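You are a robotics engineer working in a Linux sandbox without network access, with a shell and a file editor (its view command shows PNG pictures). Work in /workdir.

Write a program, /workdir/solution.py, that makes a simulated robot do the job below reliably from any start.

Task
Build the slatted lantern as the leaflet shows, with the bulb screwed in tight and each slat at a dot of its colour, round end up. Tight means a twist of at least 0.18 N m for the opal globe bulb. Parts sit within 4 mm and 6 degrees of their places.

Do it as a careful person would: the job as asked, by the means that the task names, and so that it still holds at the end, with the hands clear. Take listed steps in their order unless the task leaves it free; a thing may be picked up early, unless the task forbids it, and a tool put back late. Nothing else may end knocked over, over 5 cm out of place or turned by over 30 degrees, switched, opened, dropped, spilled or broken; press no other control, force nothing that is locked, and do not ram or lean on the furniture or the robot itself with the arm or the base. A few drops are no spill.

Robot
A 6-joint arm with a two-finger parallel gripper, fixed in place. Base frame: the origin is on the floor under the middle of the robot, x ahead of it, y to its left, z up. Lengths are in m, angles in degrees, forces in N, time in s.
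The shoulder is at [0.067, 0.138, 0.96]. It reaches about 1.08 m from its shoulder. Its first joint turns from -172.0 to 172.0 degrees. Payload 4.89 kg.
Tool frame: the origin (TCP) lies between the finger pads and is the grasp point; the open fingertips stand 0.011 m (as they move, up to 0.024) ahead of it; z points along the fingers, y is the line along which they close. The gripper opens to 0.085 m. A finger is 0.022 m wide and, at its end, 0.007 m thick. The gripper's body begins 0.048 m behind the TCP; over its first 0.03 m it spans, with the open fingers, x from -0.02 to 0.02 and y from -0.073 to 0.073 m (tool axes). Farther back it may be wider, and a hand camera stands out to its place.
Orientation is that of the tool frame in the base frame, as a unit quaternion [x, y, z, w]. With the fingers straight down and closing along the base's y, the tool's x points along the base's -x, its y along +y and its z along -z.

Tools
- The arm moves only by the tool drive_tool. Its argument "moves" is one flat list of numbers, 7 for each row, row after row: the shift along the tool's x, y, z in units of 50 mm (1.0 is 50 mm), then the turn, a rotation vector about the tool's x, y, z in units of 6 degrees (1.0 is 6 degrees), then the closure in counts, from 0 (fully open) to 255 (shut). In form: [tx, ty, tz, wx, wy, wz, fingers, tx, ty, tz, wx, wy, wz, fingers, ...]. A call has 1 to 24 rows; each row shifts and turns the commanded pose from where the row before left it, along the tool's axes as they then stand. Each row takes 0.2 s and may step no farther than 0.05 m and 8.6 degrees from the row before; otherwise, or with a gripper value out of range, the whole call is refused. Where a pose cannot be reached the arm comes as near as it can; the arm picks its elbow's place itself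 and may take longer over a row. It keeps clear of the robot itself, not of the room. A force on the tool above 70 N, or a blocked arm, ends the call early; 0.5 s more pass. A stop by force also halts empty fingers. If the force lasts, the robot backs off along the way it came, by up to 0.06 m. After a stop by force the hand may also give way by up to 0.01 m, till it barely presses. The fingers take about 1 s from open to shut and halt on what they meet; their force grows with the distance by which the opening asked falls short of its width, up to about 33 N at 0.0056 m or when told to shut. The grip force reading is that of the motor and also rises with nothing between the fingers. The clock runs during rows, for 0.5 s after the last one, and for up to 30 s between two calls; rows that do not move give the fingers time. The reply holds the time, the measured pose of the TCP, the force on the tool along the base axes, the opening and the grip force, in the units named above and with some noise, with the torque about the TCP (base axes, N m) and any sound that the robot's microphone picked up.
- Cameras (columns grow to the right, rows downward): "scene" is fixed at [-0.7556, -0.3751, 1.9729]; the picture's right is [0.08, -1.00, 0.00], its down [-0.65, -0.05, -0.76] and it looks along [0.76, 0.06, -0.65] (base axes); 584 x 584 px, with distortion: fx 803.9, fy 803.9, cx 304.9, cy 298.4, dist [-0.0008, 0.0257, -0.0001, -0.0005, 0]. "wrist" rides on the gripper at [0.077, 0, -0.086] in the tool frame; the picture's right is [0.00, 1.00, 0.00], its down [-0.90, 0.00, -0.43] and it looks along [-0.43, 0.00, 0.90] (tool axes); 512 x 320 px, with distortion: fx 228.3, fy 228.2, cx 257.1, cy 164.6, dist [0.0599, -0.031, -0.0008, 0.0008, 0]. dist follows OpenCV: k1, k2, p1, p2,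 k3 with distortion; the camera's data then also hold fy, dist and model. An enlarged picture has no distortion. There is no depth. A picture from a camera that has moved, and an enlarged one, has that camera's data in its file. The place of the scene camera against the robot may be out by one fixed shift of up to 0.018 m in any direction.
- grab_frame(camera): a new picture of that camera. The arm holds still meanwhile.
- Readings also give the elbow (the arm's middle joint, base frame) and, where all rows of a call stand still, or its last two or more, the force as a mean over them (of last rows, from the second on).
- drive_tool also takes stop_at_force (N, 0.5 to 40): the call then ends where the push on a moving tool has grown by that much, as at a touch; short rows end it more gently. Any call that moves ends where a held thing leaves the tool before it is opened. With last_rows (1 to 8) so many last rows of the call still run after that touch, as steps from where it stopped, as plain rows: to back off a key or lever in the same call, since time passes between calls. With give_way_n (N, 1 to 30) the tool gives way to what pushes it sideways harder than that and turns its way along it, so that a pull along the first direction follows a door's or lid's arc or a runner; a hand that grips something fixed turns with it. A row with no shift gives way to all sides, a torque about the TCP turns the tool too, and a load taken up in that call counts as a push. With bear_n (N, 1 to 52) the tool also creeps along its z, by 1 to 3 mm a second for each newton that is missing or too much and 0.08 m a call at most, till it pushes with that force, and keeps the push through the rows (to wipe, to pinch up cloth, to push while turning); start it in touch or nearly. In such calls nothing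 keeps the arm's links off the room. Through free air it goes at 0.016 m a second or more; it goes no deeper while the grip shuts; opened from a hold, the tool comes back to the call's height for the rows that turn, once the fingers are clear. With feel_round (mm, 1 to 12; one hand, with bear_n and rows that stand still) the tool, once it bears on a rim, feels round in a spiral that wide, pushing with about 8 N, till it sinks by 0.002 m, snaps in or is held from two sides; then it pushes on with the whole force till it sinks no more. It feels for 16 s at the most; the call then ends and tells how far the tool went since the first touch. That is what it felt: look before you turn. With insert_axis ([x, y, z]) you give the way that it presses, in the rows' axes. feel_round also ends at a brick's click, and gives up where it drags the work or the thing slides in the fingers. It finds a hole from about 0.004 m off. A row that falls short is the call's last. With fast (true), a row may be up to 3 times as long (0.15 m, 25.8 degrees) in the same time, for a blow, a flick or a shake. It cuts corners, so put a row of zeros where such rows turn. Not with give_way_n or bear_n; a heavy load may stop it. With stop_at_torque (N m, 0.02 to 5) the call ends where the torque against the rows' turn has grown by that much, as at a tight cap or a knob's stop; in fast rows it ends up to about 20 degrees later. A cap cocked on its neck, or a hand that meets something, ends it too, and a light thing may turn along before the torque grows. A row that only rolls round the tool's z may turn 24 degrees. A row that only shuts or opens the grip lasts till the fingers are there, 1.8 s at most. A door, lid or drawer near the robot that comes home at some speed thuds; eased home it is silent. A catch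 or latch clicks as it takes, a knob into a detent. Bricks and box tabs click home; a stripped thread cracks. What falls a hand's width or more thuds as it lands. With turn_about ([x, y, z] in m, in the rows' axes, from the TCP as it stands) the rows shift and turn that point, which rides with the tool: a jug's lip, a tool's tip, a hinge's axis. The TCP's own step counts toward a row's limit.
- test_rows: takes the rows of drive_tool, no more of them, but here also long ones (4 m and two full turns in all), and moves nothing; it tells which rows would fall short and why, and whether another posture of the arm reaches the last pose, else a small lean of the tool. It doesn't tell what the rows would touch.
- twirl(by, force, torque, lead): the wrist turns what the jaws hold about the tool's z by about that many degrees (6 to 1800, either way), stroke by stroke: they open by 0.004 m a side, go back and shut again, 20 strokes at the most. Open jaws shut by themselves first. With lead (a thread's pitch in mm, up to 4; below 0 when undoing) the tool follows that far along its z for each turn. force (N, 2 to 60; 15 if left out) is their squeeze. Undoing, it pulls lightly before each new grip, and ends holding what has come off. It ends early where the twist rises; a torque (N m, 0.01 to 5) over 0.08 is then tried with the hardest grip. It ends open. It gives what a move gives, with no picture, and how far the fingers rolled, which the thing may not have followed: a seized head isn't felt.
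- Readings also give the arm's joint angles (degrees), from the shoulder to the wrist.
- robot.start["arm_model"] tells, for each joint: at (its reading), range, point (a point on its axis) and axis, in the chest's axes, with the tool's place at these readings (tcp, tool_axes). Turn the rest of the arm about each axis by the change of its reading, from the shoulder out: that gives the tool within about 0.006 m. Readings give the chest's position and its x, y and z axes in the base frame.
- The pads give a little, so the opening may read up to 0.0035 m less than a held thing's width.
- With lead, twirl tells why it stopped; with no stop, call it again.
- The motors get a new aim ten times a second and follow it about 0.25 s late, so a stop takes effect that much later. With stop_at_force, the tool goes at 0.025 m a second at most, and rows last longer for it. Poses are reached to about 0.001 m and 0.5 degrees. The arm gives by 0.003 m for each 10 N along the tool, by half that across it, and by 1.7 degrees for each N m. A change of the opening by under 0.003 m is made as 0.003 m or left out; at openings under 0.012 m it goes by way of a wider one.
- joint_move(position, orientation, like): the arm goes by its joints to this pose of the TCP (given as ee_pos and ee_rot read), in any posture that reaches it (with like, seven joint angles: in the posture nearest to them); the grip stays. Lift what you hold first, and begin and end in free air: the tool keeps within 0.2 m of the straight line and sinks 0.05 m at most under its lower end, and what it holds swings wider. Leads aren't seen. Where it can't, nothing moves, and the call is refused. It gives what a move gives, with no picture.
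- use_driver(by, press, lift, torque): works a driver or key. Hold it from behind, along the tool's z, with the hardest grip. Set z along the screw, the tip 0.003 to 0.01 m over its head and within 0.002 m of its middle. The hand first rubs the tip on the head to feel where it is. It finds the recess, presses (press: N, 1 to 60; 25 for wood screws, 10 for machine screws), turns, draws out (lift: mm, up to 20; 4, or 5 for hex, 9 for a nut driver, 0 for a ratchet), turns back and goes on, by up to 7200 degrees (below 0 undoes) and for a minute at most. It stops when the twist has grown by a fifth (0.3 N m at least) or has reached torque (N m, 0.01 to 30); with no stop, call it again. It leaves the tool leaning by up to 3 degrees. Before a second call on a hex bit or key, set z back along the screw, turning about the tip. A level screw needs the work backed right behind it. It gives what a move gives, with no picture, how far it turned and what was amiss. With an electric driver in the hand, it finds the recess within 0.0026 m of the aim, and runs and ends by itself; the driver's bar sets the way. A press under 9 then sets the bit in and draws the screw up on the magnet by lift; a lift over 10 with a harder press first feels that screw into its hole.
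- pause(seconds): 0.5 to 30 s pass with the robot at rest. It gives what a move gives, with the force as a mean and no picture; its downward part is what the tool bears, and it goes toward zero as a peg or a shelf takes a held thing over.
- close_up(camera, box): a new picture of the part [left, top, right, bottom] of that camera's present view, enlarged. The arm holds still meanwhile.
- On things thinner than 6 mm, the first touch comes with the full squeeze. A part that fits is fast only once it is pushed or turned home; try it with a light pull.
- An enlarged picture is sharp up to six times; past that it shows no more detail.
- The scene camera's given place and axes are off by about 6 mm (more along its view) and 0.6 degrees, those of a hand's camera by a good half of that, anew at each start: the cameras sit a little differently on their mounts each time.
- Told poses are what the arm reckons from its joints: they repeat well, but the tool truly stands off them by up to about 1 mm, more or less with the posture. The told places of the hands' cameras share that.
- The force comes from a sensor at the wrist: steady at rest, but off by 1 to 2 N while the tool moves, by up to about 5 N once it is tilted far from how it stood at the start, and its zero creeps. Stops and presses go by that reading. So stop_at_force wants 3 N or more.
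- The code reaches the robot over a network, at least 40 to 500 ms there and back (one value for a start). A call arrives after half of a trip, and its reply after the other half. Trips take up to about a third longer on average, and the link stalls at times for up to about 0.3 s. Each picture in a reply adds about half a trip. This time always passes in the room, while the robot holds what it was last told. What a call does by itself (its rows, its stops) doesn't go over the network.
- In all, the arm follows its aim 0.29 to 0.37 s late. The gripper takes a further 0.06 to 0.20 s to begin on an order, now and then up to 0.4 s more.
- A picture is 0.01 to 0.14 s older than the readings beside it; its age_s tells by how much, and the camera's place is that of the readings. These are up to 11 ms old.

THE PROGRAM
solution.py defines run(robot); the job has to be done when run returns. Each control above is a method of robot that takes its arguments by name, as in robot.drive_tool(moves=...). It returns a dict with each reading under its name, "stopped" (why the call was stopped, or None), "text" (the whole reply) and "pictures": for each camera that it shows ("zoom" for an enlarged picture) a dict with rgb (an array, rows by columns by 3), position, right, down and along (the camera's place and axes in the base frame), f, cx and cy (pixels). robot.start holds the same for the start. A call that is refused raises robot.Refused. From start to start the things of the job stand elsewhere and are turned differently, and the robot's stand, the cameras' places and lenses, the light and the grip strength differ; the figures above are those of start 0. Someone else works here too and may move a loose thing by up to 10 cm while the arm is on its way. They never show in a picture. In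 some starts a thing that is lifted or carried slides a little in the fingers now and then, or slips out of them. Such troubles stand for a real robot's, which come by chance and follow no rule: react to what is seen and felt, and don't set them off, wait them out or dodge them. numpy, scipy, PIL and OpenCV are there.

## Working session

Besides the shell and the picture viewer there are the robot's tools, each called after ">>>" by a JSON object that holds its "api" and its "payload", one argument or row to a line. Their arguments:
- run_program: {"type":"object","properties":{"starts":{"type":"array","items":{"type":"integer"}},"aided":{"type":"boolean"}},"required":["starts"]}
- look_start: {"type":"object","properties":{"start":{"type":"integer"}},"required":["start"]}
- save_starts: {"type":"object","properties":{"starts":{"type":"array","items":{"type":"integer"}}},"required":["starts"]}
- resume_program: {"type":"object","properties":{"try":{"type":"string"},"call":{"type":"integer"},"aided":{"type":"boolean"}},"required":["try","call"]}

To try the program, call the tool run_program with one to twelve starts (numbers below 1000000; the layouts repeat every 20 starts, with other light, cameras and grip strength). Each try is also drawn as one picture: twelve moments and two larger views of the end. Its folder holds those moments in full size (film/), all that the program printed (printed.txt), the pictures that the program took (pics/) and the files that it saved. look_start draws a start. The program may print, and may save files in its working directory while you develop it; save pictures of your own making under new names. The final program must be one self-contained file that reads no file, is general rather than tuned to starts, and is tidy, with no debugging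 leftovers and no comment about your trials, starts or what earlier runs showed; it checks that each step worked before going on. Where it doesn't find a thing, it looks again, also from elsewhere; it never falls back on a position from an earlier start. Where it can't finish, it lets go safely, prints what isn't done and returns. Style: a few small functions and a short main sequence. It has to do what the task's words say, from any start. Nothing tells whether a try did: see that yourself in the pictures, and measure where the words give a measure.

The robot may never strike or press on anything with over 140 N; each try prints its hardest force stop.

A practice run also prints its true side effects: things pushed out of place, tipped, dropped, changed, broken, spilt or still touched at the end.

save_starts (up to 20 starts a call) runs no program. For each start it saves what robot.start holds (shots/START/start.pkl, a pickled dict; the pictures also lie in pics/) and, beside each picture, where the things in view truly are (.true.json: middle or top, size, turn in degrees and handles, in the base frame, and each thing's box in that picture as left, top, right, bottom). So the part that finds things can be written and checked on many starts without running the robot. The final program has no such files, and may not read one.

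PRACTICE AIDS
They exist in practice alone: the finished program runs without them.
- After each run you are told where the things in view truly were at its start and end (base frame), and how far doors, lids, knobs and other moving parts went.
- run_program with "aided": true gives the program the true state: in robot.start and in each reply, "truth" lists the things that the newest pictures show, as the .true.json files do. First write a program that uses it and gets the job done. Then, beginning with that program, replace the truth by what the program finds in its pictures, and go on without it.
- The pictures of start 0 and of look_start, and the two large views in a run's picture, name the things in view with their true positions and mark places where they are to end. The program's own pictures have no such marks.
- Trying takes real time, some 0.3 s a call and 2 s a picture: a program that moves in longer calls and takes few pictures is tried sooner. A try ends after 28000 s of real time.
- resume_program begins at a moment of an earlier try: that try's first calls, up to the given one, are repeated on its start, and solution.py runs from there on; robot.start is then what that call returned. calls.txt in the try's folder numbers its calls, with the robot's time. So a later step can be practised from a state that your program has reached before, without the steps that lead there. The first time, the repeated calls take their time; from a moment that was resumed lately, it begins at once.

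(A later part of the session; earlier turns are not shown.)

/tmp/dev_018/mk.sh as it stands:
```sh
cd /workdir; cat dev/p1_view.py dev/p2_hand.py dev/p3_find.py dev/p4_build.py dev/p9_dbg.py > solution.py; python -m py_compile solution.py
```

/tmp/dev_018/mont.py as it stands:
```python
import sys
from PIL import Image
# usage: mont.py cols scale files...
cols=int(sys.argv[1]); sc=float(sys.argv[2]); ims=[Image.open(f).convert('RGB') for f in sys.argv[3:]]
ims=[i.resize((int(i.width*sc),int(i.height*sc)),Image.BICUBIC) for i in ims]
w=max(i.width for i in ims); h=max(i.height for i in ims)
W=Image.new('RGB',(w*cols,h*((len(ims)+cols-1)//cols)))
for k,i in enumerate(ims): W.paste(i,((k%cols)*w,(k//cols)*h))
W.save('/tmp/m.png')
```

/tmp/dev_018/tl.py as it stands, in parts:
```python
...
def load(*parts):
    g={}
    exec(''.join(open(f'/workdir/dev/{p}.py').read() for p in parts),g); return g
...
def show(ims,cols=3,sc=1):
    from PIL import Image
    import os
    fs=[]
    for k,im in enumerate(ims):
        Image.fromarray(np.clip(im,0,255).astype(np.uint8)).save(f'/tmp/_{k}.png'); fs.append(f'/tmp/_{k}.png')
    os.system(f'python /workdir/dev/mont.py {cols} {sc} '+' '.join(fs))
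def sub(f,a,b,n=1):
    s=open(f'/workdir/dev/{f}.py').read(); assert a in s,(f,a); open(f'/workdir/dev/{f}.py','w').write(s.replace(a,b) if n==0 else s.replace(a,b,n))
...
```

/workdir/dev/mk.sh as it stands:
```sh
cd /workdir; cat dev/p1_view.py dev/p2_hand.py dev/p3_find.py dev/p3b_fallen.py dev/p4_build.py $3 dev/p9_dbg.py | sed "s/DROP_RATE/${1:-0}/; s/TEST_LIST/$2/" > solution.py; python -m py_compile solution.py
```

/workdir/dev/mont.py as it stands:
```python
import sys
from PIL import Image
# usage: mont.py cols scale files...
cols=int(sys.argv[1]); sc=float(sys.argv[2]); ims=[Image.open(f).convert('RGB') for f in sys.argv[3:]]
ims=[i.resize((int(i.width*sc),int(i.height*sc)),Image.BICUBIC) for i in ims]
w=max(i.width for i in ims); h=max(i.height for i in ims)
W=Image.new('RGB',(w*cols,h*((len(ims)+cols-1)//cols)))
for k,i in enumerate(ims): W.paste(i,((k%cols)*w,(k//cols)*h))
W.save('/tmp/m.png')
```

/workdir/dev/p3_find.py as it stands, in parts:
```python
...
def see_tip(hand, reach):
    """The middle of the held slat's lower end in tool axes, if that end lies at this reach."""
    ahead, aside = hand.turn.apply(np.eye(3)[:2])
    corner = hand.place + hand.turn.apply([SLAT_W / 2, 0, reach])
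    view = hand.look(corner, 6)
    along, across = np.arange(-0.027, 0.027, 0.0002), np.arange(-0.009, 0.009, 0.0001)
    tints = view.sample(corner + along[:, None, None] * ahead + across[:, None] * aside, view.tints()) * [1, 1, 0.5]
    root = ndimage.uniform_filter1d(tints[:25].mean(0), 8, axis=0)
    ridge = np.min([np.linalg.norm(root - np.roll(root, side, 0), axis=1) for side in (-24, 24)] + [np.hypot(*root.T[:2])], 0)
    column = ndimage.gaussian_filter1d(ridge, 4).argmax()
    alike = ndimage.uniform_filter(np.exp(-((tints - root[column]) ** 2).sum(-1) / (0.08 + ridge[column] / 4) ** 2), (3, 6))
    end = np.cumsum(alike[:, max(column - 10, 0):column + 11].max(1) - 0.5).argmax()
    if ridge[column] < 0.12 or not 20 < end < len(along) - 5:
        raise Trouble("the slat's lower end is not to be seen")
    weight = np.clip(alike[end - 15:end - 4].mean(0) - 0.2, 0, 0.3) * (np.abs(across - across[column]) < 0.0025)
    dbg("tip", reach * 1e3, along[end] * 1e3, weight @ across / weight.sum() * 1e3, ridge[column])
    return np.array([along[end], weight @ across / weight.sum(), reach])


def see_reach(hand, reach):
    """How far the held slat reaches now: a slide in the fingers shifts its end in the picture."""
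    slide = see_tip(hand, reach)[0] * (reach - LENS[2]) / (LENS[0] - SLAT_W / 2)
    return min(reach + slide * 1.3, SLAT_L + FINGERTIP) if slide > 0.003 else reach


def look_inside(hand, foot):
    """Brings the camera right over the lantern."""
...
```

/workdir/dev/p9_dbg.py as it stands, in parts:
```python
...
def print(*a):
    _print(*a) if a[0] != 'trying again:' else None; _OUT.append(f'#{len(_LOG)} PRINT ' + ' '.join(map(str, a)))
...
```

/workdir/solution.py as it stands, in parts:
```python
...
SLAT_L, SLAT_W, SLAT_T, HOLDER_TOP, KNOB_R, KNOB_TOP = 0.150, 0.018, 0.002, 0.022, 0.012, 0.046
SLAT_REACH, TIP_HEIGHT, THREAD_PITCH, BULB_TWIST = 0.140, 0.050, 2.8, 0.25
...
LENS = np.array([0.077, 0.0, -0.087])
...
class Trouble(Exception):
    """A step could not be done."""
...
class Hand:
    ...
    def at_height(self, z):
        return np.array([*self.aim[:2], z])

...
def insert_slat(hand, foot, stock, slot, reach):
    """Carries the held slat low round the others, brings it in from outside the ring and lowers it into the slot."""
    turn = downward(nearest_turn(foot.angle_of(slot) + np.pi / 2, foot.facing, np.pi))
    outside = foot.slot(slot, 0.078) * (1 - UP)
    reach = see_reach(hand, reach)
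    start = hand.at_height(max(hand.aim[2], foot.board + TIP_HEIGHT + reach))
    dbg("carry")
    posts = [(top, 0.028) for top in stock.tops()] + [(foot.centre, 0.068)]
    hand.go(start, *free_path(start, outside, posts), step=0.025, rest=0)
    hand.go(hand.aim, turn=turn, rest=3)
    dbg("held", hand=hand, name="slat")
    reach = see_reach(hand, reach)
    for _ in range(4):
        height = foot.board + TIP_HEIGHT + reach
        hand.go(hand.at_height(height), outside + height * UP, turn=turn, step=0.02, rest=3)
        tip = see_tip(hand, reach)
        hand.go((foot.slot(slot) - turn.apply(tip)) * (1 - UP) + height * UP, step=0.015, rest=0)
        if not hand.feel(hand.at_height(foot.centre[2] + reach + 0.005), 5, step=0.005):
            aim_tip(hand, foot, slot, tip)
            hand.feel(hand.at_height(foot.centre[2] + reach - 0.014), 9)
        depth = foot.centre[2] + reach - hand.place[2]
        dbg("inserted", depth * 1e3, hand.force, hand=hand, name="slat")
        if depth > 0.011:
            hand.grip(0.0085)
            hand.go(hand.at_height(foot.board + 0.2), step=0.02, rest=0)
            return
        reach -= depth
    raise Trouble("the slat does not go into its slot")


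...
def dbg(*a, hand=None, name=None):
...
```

```bash
cd /workdir; cat dev/p9_dbg.py dev/tl.py dev/ev.sh dev/rv.sh dev/x_resume.py
```

```text
import pickle
_LOG, _OUT, _N = [], [], [0]
def _fmt(x):
    if isinstance(x, np.ndarray): return '[' + ' '.join(f'{v:.2f}' for v in x.ravel()) + ']'
    if isinstance(x, (float, np.floating)): return f'{x:.2f}'
    return str(x)
_ARM, _WHEN, _RNG = [False], [None], np.random.default_rng()
DROP = DROP_RATE
TESTS, _DONE = "TEST_LIST".split(','), set()
def _once(test, key=''):
    if test in TESTS and (test, key) not in _DONE:
        _DONE.add((test, key)); _OUT.append(f'#{len(_LOG)} TEST {test} {key}'); return True
    return False
def SKEW(part): return (_once('skew', part.name) or _once('skew' + part.name)) * heading(_RNG.random() * 6.28) * 0.005
def JAM(): return 1000 * _once('jam')
def FORCE_DRAG(): return _once('drag', _N[0])
def dbg(*a, hand=None, name=None):
    _N[0] += a[0] == 'SLOT'
    if a[0] == 'carry' and a[1:] and a[1] != 'bulb' and _once('fall', a[1]):
        _ARM[0] = 'carry'
    if a[0] == 'SLOT':
        _WHEN[0] = _RNG.choice(['gripped'] + ['carry'] * 5) if _RNG.random() < DROP and not a[3] else None
    if a[0] == _WHEN[0]:
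        _ARM[0], _WHEN[0] = a[0], None
    s = f'#{len(_LOG)} ' + ' '.join(map(_fmt, a))
    if hand is not None:
        s += f' | w {hand.width * 1e3:.1f} p {_fmt(hand.place * 1e3)}'
        if 'truth' in hand.robot.raw.start or hand.robot.aided:
            r = hand.robot.grab_frame(camera='wrist')
            T = [t for t in r.get('truth', []) if name in t['name'] and 'centre' in t]
            if T:
                t = min(T, key=lambda t: np.linalg.norm(t['centre'] - hand.place - hand.turn.apply([0, 0, 0.05])))
                s += f" TRUE {t['name']} inhand {_fmt(hand.turn.inv().apply(t['centre'] - hand.place) * 1e3)} tilt {t.get('tilt')} yaw {t.get('yaw')}"
    _OUT.append(s)
class _Rec:
    def __init__(s, r): s.raw = r; s.start = r.start; s.Refused = r.Refused; s.aided = 'truth' in r.start; s.truth = []
    def __getattr__(s, n):
        def call(**k):
            drop = n == 'drive_tool' and _ARM[0]
            if drop:
                _ARM[0] = False
                m = np.array(k['moves']).reshape(-1, 7); row = _RNG.integers(2, 5) if drop == 'gripped' else _RNG.integers(0, max(1, len(m) - 1))
                shut = OPEN * (1 - m[0, 6] / 255); m = m[:row + 3]; m[row:, 6] = 255 * (1 - (s.width + 0.012) / OPEN); k['moves'] = [float(x) for x in m.ravel()]
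            r = getattr(s.raw, n)(**k)
            if drop:
                r = dict(r, stopped=f'TEST drop {drop} row {row}: the held thing left the tool', gripper_width=shut)
            s.width = r.get('gripper_width', s.__dict__.get('width')); q = dict(r); s.truth = r.get('truth') or s.truth
            q['pictures'] = {c: dict(p, rgb=cv2.imencode('.png', p['rgb'])[1]) for c, p in r.get('pictures', {}).items()}
            _LOG.append((n, k, q))
            if r.get('stopped'): _OUT.append(f'#{len(_LOG)} STOP {r["stopped"][:50]}')
            for key in r:
                if 'sound' in key or 'heard' in key: _OUT.append(f'#{len(_LOG)} {key} {r[key]}')
            return r
        return call
_run = run
_print = print
def print(*a):
    _print(*a) if a[0] != 'trying again:' else None; _OUT.append(f'#{len(_LOG)} PRINT ' + ' '.join(map(str, a)))
def run(robot):
    try:
        _run(_Rec(robot))
    finally:
        pickle.dump((robot.start, _LOG), open('log.pkl', 'wb'))
        open('dbg.txt', 'w').write('\n'.join(_OUT) + '\n')
import sys,pickle,json,time,glob
sys.path.insert(0,'/workdir/dev')
import numpy as np
np.set_printoptions(precision=2,suppress=True,linewidth=200)
def load(*parts):
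    g={}
    exec(''.join(open(f'/workdir/dev/{p}.py').read() for p in parts),g); return g
U=np.array([1,-1,0])/2**.5; V=np.array([1,1,0])/2**.5
SL={'red':[(40,172),(-40,-130),(-40,130),(40,-172)],'plain':[(-40,-172),(-40,-214),(40,-214),(-40,172)],'blue':[(40,130),(40,214),(40,-130),(-40,214)]}
import cv2
def log(run):
    st,L=pickle.load(open(glob.glob(f'/workdir/runs/{run}*/log.pkl')[0],'rb'))
    for n,k,r in L:
        for p in r['pictures'].values(): p['rgb']=cv2.imdecode(p['rgb'],1)
    return st,L
def pic(L,i):
    """picture of call number i (1-based)"""
    return next(iter(L[i-1][2]['pictures'].values()))
def show(ims,cols=3,sc=1):
    from PIL import Image
    import os
    fs=[]
    for k,im in enumerate(ims):
        Image.fromarray(np.clip(im,0,255).astype(np.uint8)).save(f'/tmp/_{k}.png'); fs.append(f'/tmp/_{k}.png')
    os.system(f'python /workdir/dev/mont.py {cols} {sc} '+' '.join(fs))
def sub(f,a,b,n=1):
    s=open(f'/workdir/dev/{f}.py').read(); assert a in s,(f,a); open(f'/workdir/dev/{f}.py','w').write(s.replace(a,b) if n==0 else s.replace(a,b,n))
import re
def setup(run,g):
    st,L=log(run); txt=open(glob.glob(f'/workdir/runs/{run}*/dbg.txt')[0]).read()
    n=[float(x) for x in re.findall(r'-?\d+\.\d+',[l for l in txt.split('\n') if ' foot [' in l][0])]
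    foot=g['Foot'](np.array(n[:3])/1e3,np.radians(n[3])); foot.facing=np.radians(n[4]); mount=np.r_[np.array(n[5:8])/1e3,np.radians(n[8:11])]
    i=[k for k,(m,a,r) in enumerate(L) if m=='grab_frame' and a['camera']=='wrist'][0]+1
    grey=np.median(g['View'](pic(L,i)).tints()[:200],(0,1))
    return L,txt,foot,lambda j:g['View'](pic(L,j),mount,grey)
for d in /workdir/runs/$1; do echo "== $(basename $d)"; grep -E '^#[0-9]+ (SLOT.*RESCUE|fallen|edge grip|at grip|laid|rake|pressed|dragged|PRINT|inserted (-|[0-9]\.|10))' $d/dbg.txt | sed -E 's/PRINT trying again: /! /; s/the hand did not arrive //; s/: the held thing left the tool//; s/ \| w .*//; s/\.([0-9])[0-9]\b/.\1/g' | cut -c1-${2:-150} | head -${3:-40}; done
for d in /workdir/runs/$1*; do echo "== $(basename $d)"; grep -E ' (round|gripped|hover|set|settled|twirl|TEST|PRINT|LOST|located) ' $d/dbg.txt | grep -v -E 'slat|STOP' | sed -E 's/TRUE (opal globe|diffuser|lantern) //; s/ p \[[^]]*\]//; s/yaw.*//; s/PRINT trying again:/!/; s/the twist at the wrist rose to the//; s/inhand //' | cut -c1-120 | head -${2:-40}; done


CASES = {405: {'mount': [0.0005600000000000001, 0.00145, -0.00038, -0.0024434609527920616, -0.00471238898038469, 0.00017453292519943296], 'grey': [0.08948302268981934, 0.13054251670837402, 4.843047142028809], 'foot': [[0.5545399999999999, -0.29862, 0.7859700000000001], 0.28832839242946323, -0.7857472292478472, ['blue', 'red', 'plain', 'blue', 'red', 'plain', 'blue', 'red', 'plain', 'blue', 'red', 'plain']], 'holders': [[0.6867689680818843, -0.18760423535371207, 0.75797], [0.41665417766862317, -0.34458194077712556, 0.75797], [0.6005019407771255, -0.16073417766862325, 0.75797], [0.443524235353712, -0.43084896808188433, 0.75797], [0.38695569285878817, -0.37428042558696056, 0.75797], [0.35725720804895317, -0.40397891039679557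, 0.75797], [0.41382575054387694, -0.4605474528917194, 0.75797], [0.6302004255869604, -0.13103569285878824, 0.75797], [0.6570704832720493, -0.21730272016354704, 0.75797], [0.7164674528917193, -0.15790575054387704, 0.75797], [0.47322272016354694, -0.4011504832720494, 0.75797], [0.6598989103967955, -0.10133720804895324, 0.75797]], 'stands': [[0.7482872580451139, -0.062446335083693155, 0.75797], [0.27169728752538097, -0.45418349186104046, 0.75797]], 'filled': [False, True, False, False, False, False, False, True, False, False, False, False], 'col': 'red'}, 755: {'mount': [-7.000000000000001e-05, -0.00091, 0.00020999999999999998, -0.0006981317007977319, 0.0027925268031909274, -0.0022689280275926286], 'grey': [0.13643646240234375, 0.1751103401184082, 4.675661087036133], 'foot': [[0.55425, -0.23011, 0.7856799999999999], 0.28483773392547457, -0.7864453609486449, ['blue', 'red', 'plain', 'blue', 'red', 'plain', 'blue', 'red', 'plain', 'blue', 'red', 'plain']], 'holders': [[0.6864789680818844, -0.11909423535371207, 0.7576799999999999], [0.41636417766862327, -0.2760719407771256, 0.7576799999999999], [0.6002119407771256, -0.09222417766862326, 0.7576799999999999], [0.4432342353537121, -0.36233896808188437, 0.7576799999999999], [0.38666569285878827, -0.30577042558696055, 0.7576799999999999], [0.35696720804895327, -0.3354689103967956, 0.7576799999999999], [0.41353575054387703, -0.39203745289171943, 0.7576799999999999], [0.6299104255869605, -0.06252569285878826, 0.7576799999999999], [0.6567804832720494, -0.14879272016354705, 0.7576799999999999], [0.7161774528917194, -0.08939575054387705, 0.7576799999999999], [0.47293272016354704, -0.33264048327204937, 0.7576799999999999], [0.6596089103967956, -0.032827208048953255, 0.7576799999999999]], 'stands': [[0.747997258045114, 0.006063664916306832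, 0.7576799999999999], [0.27140728752538107, -0.38567349186104044, 0.7576799999999999]], 'filled': [False, True, True, False, True, True, False, True, False, False, True, False], 'col': 'plain'}, 2916: {'mount': [-0.00299, 0.00053, -0.00184, -0.006108652381980153, -0.005585053606381855, -0.0022689280275926286], 'grey': [0.020824193954467773, 0.10170459747314453, 4.883045196533203], 'foot': [[0.66032, -0.2646, 0.78599], 0.2879793265790644, -0.7862708280234454, ['blue', 'red', 'plain', 'blue', 'red', 'plain', 'blue', 'red', 'plain', 'blue', 'red', 'plain']], 'holders': [[0.7925489680818844, -0.15358423535371207, 0.7579899999999999], [0.5224341776686232, -0.31056194077712557, 0.7579899999999999], [0.7062819407771256, -0.12671417766862325, 0.7579899999999999], [0.5493042353537121, -0.3968289680818844, 0.7579899999999999], [0.49273569285878827, -0.34026042558696057, 0.7579899999999999], [0.46303720804895326, -0.36995891039679557, 0.7579899999999999], [0.519605750543877, -0.4265274528917194, 0.7579899999999999], [0.7359804255869606, -0.09701569285878825, 0.7579899999999999], [0.7628504832720494, -0.18328272016354705, 0.7579899999999999], [0.8222474528917194, -0.12388575054387704, 0.7579899999999999], [0.579002720163547, -0.3671304832720494, 0.7579899999999999], [0.7656789103967956, -0.06731720804895325, 0.7579899999999999]], 'stands': [[0.8540672580451141, -0.02842633508369316, 0.7579899999999999], [0.37747728752538107, -0.4201634918610404, 0.7579899999999999]], 'filled': [True, True, True, False, True, False, False, True, False, False, True, False], 'col': 'plain'}, 1086: {'mount': [-0.00079, 0.0008900000000000001, 0.0057599999999999995, 0.0010471975511965976, 0.0013962634015954637, 0.0005235987755982988], 'grey': [0.09899044036865234, 0.14385557174682617, 4.884812355041504],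 'foot': [[0.62498, -0.44245, 0.78579], 0.2885029253546627, -0.7853981633974483, ['blue', 'red', 'plain', 'blue', 'red', 'plain', 'blue', 'red', 'plain', 'blue', 'red', 'plain']], 'holders': [[0.7572089680818843, -0.3314342353537121, 0.75779], [0.48709417766862323, -0.4884119407771256, 0.75779], [0.6709419407771255, -0.30456417766862326, 0.75779], [0.513964235353712, -0.5746789680818843, 0.75779], [0.4573956928587882, -0.5181104255869606, 0.75779], [0.4276972080489532, -0.5478089103967956, 0.75779], [0.484265750543877, -0.6043774528917194, 0.75779], [0.7006404255869605, -0.27486569285878826, 0.75779], [0.7275104832720494, -0.361132720163547, 0.75779], [0.7869074528917194, -0.301735750543877, 0.75779], [0.543662720163547, -0.5449804832720494, 0.75779], [0.7303389103967955, -0.24516720804895326, 0.75779]], 'stands': [[0.8187272580451139, -0.20627633508369317, 0.75779], [0.34213728752538103, -0.5980134918610405, 0.75779]], 'filled': [False, True, True, False, True, True, False, True, False, False, True, True], 'col': 'plain'}, 440: {'mount': [0.00542, 0.0044, -0.00805, -0.0020943951023931952, -0.0017453292519943296, -0.006981317007977318], 'grey': [0.09040498733520508, 0.16643047332763672, 4.867260932922363], 'foot': [[0.55516, -0.30091, 0.78683], 0.2885029253546627, -0.7855726963226477, ['blue', 'red', 'plain', 'blue', 'red', 'plain', 'blue', 'red', 'plain', 'blue', 'red', 'plain']], 'holders': [[0.6873889680818843, -0.18989423535371208, 0.75883], [0.41727417766862324, -0.3468719407771256, 0.75883], [0.6011219407771256, -0.16302417766862326, 0.75883], [0.44414423535371206, -0.43313896808188435, 0.75883], [0.38757569285878823, -0.3765704255869606, 0.75883], [0.35787720804895323, -0.4062689103967956, 0.75883], [0.414445750543877, -0.4628374528917194, 0.75883], [0.6308204255869605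, -0.13332569285878826, 0.75883], [0.6576904832720494, -0.21959272016354706, 0.75883], [0.7170874528917194, -0.16019575054387705, 0.75883], [0.473842720163547, -0.4034404832720494, 0.75883], [0.6605189103967956, -0.10362720804895326, 0.75883]], 'stands': [[0.7489072580451139, -0.06473633508369317, 0.75883], [0.27231728752538104, -0.45647349186104047, 0.75883]], 'filled': [False, True, False, False, False, False, False, True, False, False, False, False], 'col': 'red'}, 841: {'mount': [0.00542, 0.0044, -0.00805, -0.0020943951023931952, -0.0017453292519943296, -0.006981317007977318], 'grey': [0.09040498733520508, 0.16643047332763672, 4.867260932922363], 'foot': [[0.55516, -0.30091, 0.78683], 0.2885029253546627, -0.7855726963226477, ['blue', 'red', 'plain', 'blue', 'red', 'plain', 'blue', 'red', 'plain', 'blue', 'red', 'plain']], 'holders': [[0.6873889680818843, -0.18989423535371208, 0.75883], [0.41727417766862324, -0.3468719407771256, 0.75883], [0.6011219407771256, -0.16302417766862326, 0.75883], [0.44414423535371206, -0.43313896808188435, 0.75883], [0.38757569285878823, -0.3765704255869606, 0.75883], [0.35787720804895323, -0.4062689103967956, 0.75883], [0.414445750543877, -0.4628374528917194, 0.75883], [0.6308204255869605, -0.13332569285878826, 0.75883], [0.6576904832720494, -0.21959272016354706, 0.75883], [0.7170874528917194, -0.16019575054387705, 0.75883], [0.473842720163547, -0.4034404832720494, 0.75883], [0.6605189103967956, -0.10362720804895326, 0.75883]], 'stands': [[0.7489072580451139, -0.06473633508369317, 0.75883], [0.27231728752538104, -0.45647349186104047, 0.75883]], 'filled': [False, True, False, False, True, False, False, True, False, False, False, False], 'col': 'red'}}


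def run(robot):
    robot.start.update({k: v for k, v in robot.pause(seconds=0.5).items() if k != "pictures"})
    c = CASES[min(CASES, key=lambda t: abs(t - robot.start["time_s"]))]
    hand = Hand(robot); hand.mount, hand.grey = np.array(c["mount"]), np.array(c["grey"])
    foot = Foot(np.array(c["foot"][0]), c["foot"][1]); foot.facing, foot.colours = c["foot"][2:]
    stock = Stock(foot); stock.holders, stock.stands = list(np.array(c["holders"])), list(np.array(c["stands"])); stock.filled = np.array(c["filled"])
    for _ in range(2):
        stock.review(hand)
        if fit_slat(hand, foot, stock, c["col"], True):
            print("RESCUED"); break
```

```bash
cd /tmp; ls -la /tmp/tips.pkl /tmp/py /tmp/falls.pkl; cat /tmp/py; /tmp/py /tmp/a.py; /tmp/py -c "
import pickle
O=pickle.load(open('/tmp/tips.pkl','rb')); print(O[0].keys(), O[0]['T'].shape, len(O))"
```

```text
-rw-r--r-- 1 agent agent     35783 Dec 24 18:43 /tmp/falls.pkl
-rwxr-xr-x 1 agent agent        65 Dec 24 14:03 /tmp/py
-rw-r--r-- 1 agent agent 332539153 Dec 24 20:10 /tmp/tips.pkl
#!/bin/bash
PYTHONPATH=$PYTHONPATH:/workdir/dev exec python "$@"
old 1-2 [[0.   0.4  1.4  3.  ]
 [0.02 0.23 0.49 0.91]]
old 0-1 [[0.4  1.2  3.23 7.4 ]
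 [0.44 1.28 1.89 1.94]]
new 1-2 [[0.   0.35 1.22 1.6 ]
 [ nan  nan  nan  nan]]
new 0-1 [[ 0.4   1.    4.65 10.2 ]
 [  nan   nan   nan   nan]]
red [[-0.2  -0.    0.04]
 [-0.03 -0.01  0.02]] 0.3638378119382839
plain [[-0.   -0.    4.04]
 [  nan   nan   nan]] 0.23940950904002822
blue [[-0.   -0.    0.2 ]
 [-0.03 -0.01  0.02]] 0.4093016077373965
dict_keys(['run', 'i', 'col', 'k', 'n', 'old', 'T', 'rgb']) (270, 180, 3) 760/tmp/a.py:14: RuntimeWarning: invalid value encountered in scalar divide
  return along[end]*1e3, weight @ across / weight.sum()*1e3, ridge[column]
```

View /tmp/m.png

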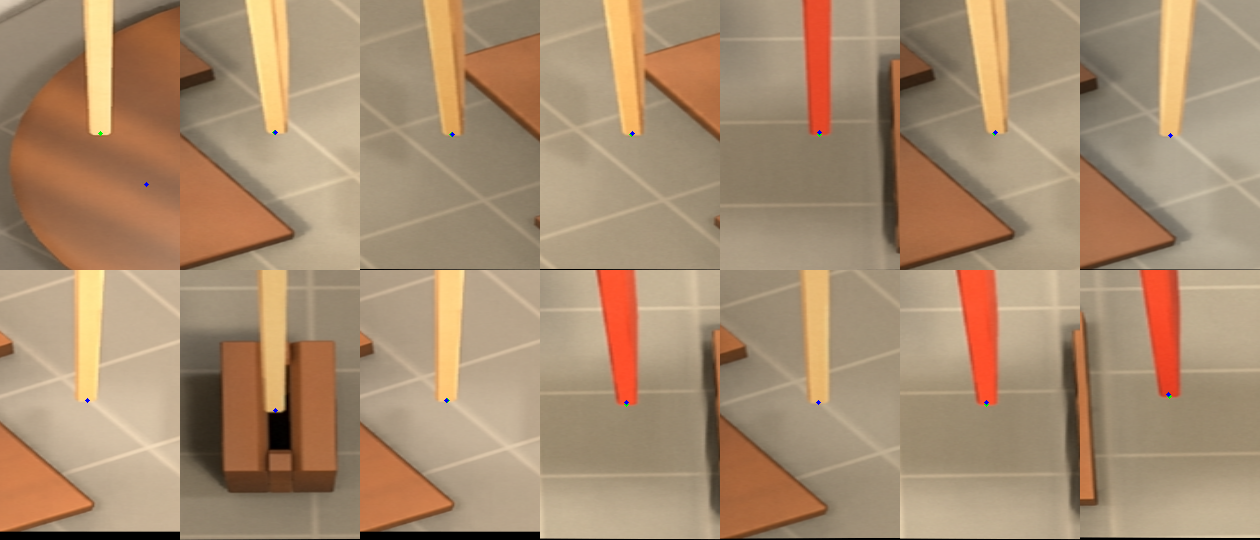

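```bash
cd /tmp; cat > /tmp/a.py <<'E'
from tl import *
from scipy import ndimage
O=[o for o in pickle.load(open('/tmp/tips.pkl','rb')) if (o['run'],o['i'])!=('036_start24',438)]
along, across = np.arange(-0.027, 0.027, 0.0002), np.arange(-0.009, 0.009, 0.0001)
def new(T):
    tints=T.astype(np.float32)*[1,1,.5]
    root = ndimage.uniform_filter1d(tints[:25].mean(0), 14, axis=0)
    ridge = np.min([np.linalg.norm(root - np.roll(root, side, 0), axis=1) for side in (-32, 32)] + [np.hypot(*root.T[:2])], 0)
    column = ndimage.gaussian_filter1d(ridge, 6).argmax()
    alike = ndimage.uniform_filter(np.exp(-((tints - root[column]) ** 2).sum(-1) / (0.12 + ridge[column] / 5) ** 2), (3, 6))
    lines = across[column] + np.linspace(-0.1, 0.1, 11)[:, None] * (along - along[0])
    runs = np.cumsum((alike * (np.abs(across - lines[..., None]) < 0.0007)).max(-1) - 0.5, axis=1)
    line, end = np.unravel_index(runs.argmax(), runs.shape)
    weight = np.clip(alike[end - 15:end - 4].mean(0) - 0.3, 0, 0.25) * (np.abs(across - lines[line, end]) < 0.003)
    return along[end]*1e3, weight @ across / weight.sum()*1e3, ridge[column]
for o in O: o['new']=new(o['T'])
for key in ('old','new'):
    D=np.array([[b[key][0]-a[key][0],b[key][1]-a[key][1]] for a,b in zip(O,O[1:]) if a['n']==1 and b['n']==2]); print(key,'1-2',np.percentile(abs(D),[50,95,99,100],0).T)
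    D=np.array([[b[key][0]-a[key][0],b[key][1]-a[key][1]] for a,b in zip(O,O[1:]) if a['n']==0 and b['n']==1]); print(key,'0-1',np.percentile(abs(D),[50,95,99,100],0).T)
for c in ('red','plain','blue'):
    D=np.array([np.array(o['new'][:2])-o['old'] for o in O if o['col']==c and o['n']==2]); print(c,np.percentile(D,[1,50,99],0).T, min(o['new'][2] for o in O if o['col']==c))
S=sorted(O,key=lambda o:-abs(o['new'][0]-o['old'][0])-5*np.nan_to_num(abs(o['new'][1]-o['old'][1]),nan=100))[:14]; ims=[]
for o in S:
    im=o['rgb'].copy()
    for k,c in (('old',(0,255,0)),('new',(0,0,255))): cv2.circle(im,(int(np.nan_to_num(o[k][1])*10+90),int(o[k][0]*5+135)),2,c,-1)
    ims.append(im)
show(ims,7,1)
E
/tmp/py /tmp/a.py
```

```text
old 1-2 [[0.   0.4  1.4  3.  ]
 [0.02 0.23 0.49 0.91]]
old 0-1 [[0.4  1.2  3.23 7.4 ]
 [0.44 1.28 1.89 1.94]]
new 1-2 [[0.   0.35 1.22 1.6 ]
 [0.02 0.22 0.4  0.54]]
new 0-1 [[ 0.4   1.    3.06 10.2 ]
 [ 0.45  1.34  1.92  3.04]]
red [[-0.2  -0.    0.04]
 [-0.03 -0.01  0.02]] 0.3638378119382839
plain [[-0.   -0.    1.09]
 [-0.07 -0.    0.22]] 0.23940950904002822
blue [[-0.   -0.    0.2 ]
 [-0.03 -0.01  0.02]] 0.4093016077373965
```

View /tmp/m.png

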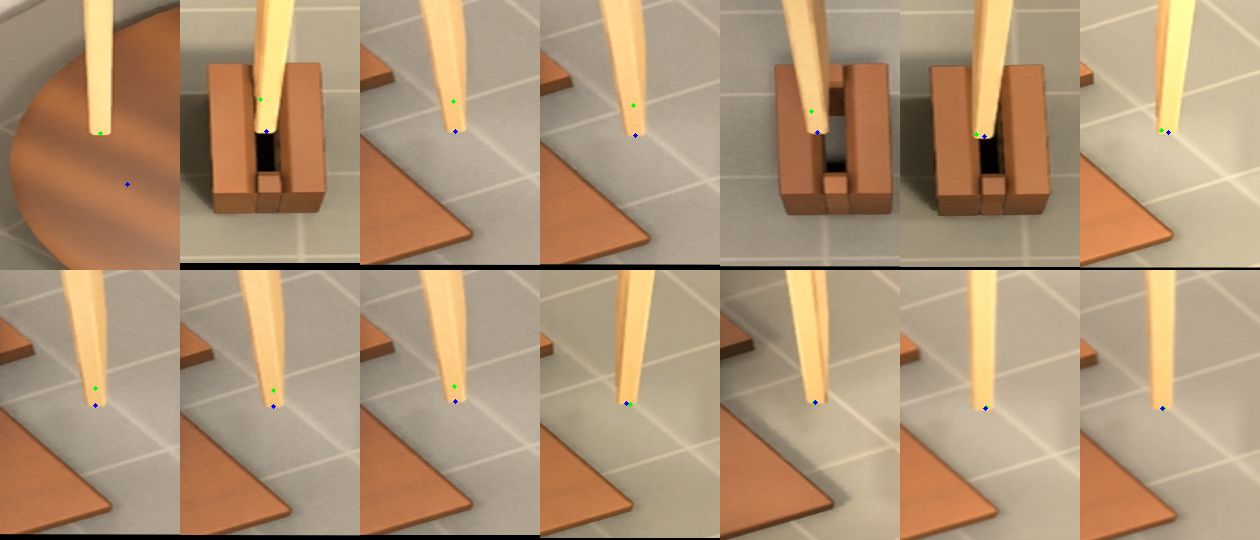

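```bash
cd /workdir; cat > /tmp/e.py <<'E'
from tl import *
s=open('/workdir/dev/p3_find.py').read()
a=s.index('    root = ndimage.uniform_filter1d(tints[:25]'); b=s.index('    dbg("tip"')
s=s[:a]+'''    root = ndimage.uniform_filter1d(tints[:25].mean(0), 14, axis=0)
    ridge = np.min([np.linalg.norm(root - np.roll(root, side, 0), axis=1) for side in (-32, 32)] + [np.hypot(*root.T[:2])], 0)
    column = ndimage.gaussian_filter1d(ridge, 6).argmax()
    alike = ndimage.uniform_filter(np.exp(-((tints - root[column]) ** 2).sum(-1) / (0.12 + ridge[column] / 5) ** 2), (3, 6))
    lines = across[column] + np.linspace(-0.1, 0.1, 11)[:, None] * (along - along[0])
    runs = np.cumsum((alike * (np.abs(across - lines[..., None]) < 0.0007)).max(-1) - 0.5, axis=1)
    line, end = np.unravel_index(runs.argmax(), runs.shape)
    if ridge[column] < 0.12 or not 20 < end < len(along) - 5:
        raise Trouble("the slat's lower end is not to be seen")
    weight = np.clip(alike[end - 15:end - 4].mean(0) - 0.3, 1e-6, 0.25) * (np.abs(across - lines[line, end]) < 0.003)
'''+s[b:]
open('/workdir/dev/p3_find.py','w').write(s)
sub('p3_find','''    slide = see_tip(hand, reach)[0] * (reach - LENS[2]) / (LENS[0] - SLAT_W / 2)
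''','''    try:
        slide = see_tip(hand, reach)[0] * (reach - LENS[2]) / (LENS[0] - SLAT_W / 2)
    except Trouble:
        return reach
''')
sub('p4_build','''    reach = see_reach(hand, reach)
    start = hand.at_height(max(hand.aim[2], foot.board + TIP_HEIGHT + reach))
''','''    start = hand.at_height(max(hand.aim[2], foot.board + TIP_HEIGHT + see_reach(hand, reach)))
''')
E
/tmp/py /tmp/e.py; sh dev/mk.sh 0 ""; grep -n "def see_tip" -A32 solution.py | head -50; nproc
```

```text
507:def see_tip(hand, reach):
508-    """The middle of the held slat's lower end in tool axes, if that end lies at this reach."""
509-    ahead, aside = hand.turn.apply(np.eye(3)[:2])
510-    corner = hand.place + hand.turn.apply([SLAT_W / 2, 0, reach])
511-    view = hand.look(corner, 6)
512-    along, across = np.arange(-0.027, 0.027, 0.0002), np.arange(-0.009, 0.009, 0.0001)
513-    tints = view.sample(corner + along[:, None, None] * ahead + across[:, None] * aside, view.tints()) * [1, 1, 0.5]
514-    root = ndimage.uniform_filter1d(tints[:25].mean(0), 14, axis=0)
515-    ridge = np.min([np.linalg.norm(root - np.roll(root, side, 0), axis=1) for side in (-32, 32)] + [np.hypot(*root.T[:2])], 0)
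516-    column = ndimage.gaussian_filter1d(ridge, 6).argmax()
517-    alike = ndimage.uniform_filter(np.exp(-((tints - root[column]) ** 2).sum(-1) / (0.12 + ridge[column] / 5) ** 2), (3, 6))
518-    lines = across[column] + np.linspace(-0.1, 0.1, 11)[:, None] * (along - along[0])
519-    runs = np.cumsum((alike * (np.abs(across - lines[..., None]) < 0.0007)).max(-1) - 0.5, axis=1)
520-    line, end = np.unravel_index(runs.argmax(), runs.shape)
521-    if ridge[column] < 0.12 or not 20 < end < len(along) - 5:
522-        raise Trouble("the slat's lower end is not to be seen")
523-    weight = np.clip(alike[end - 15:end - 4].mean(0) - 0.3, 1e-6, 0.25) * (np.abs(across - lines[line, end]) < 0.003)
524-    dbg("tip", reach * 1e3, along[end] * 1e3, weight @ across / weight.sum() * 1e3, ridge[column])
525-    return np.array([along[end], weight @ across / weight.sum(), reach])
526-
527-
528-def see_reach(hand, reach):
529-    """How far the held slat reaches now: a slide in the fingers shifts its end in the picture."""
530-    try:
531-        slide = see_tip(hand, reach)[0] * (reach - LENS[2]) / (LENS[0] - SLAT_W / 2)
532-    except Trouble:
533-        return reach
534-    return min(reach + slide * 1.3, SLAT_L + FINGERTIP) if slide > 0.003 else reach
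535-
536-
537-def look_inside(hand, foot):
538-    """Brings the camera right over the lantern."""
539-    turn = downward(foot.facing, 0.25)
2
```

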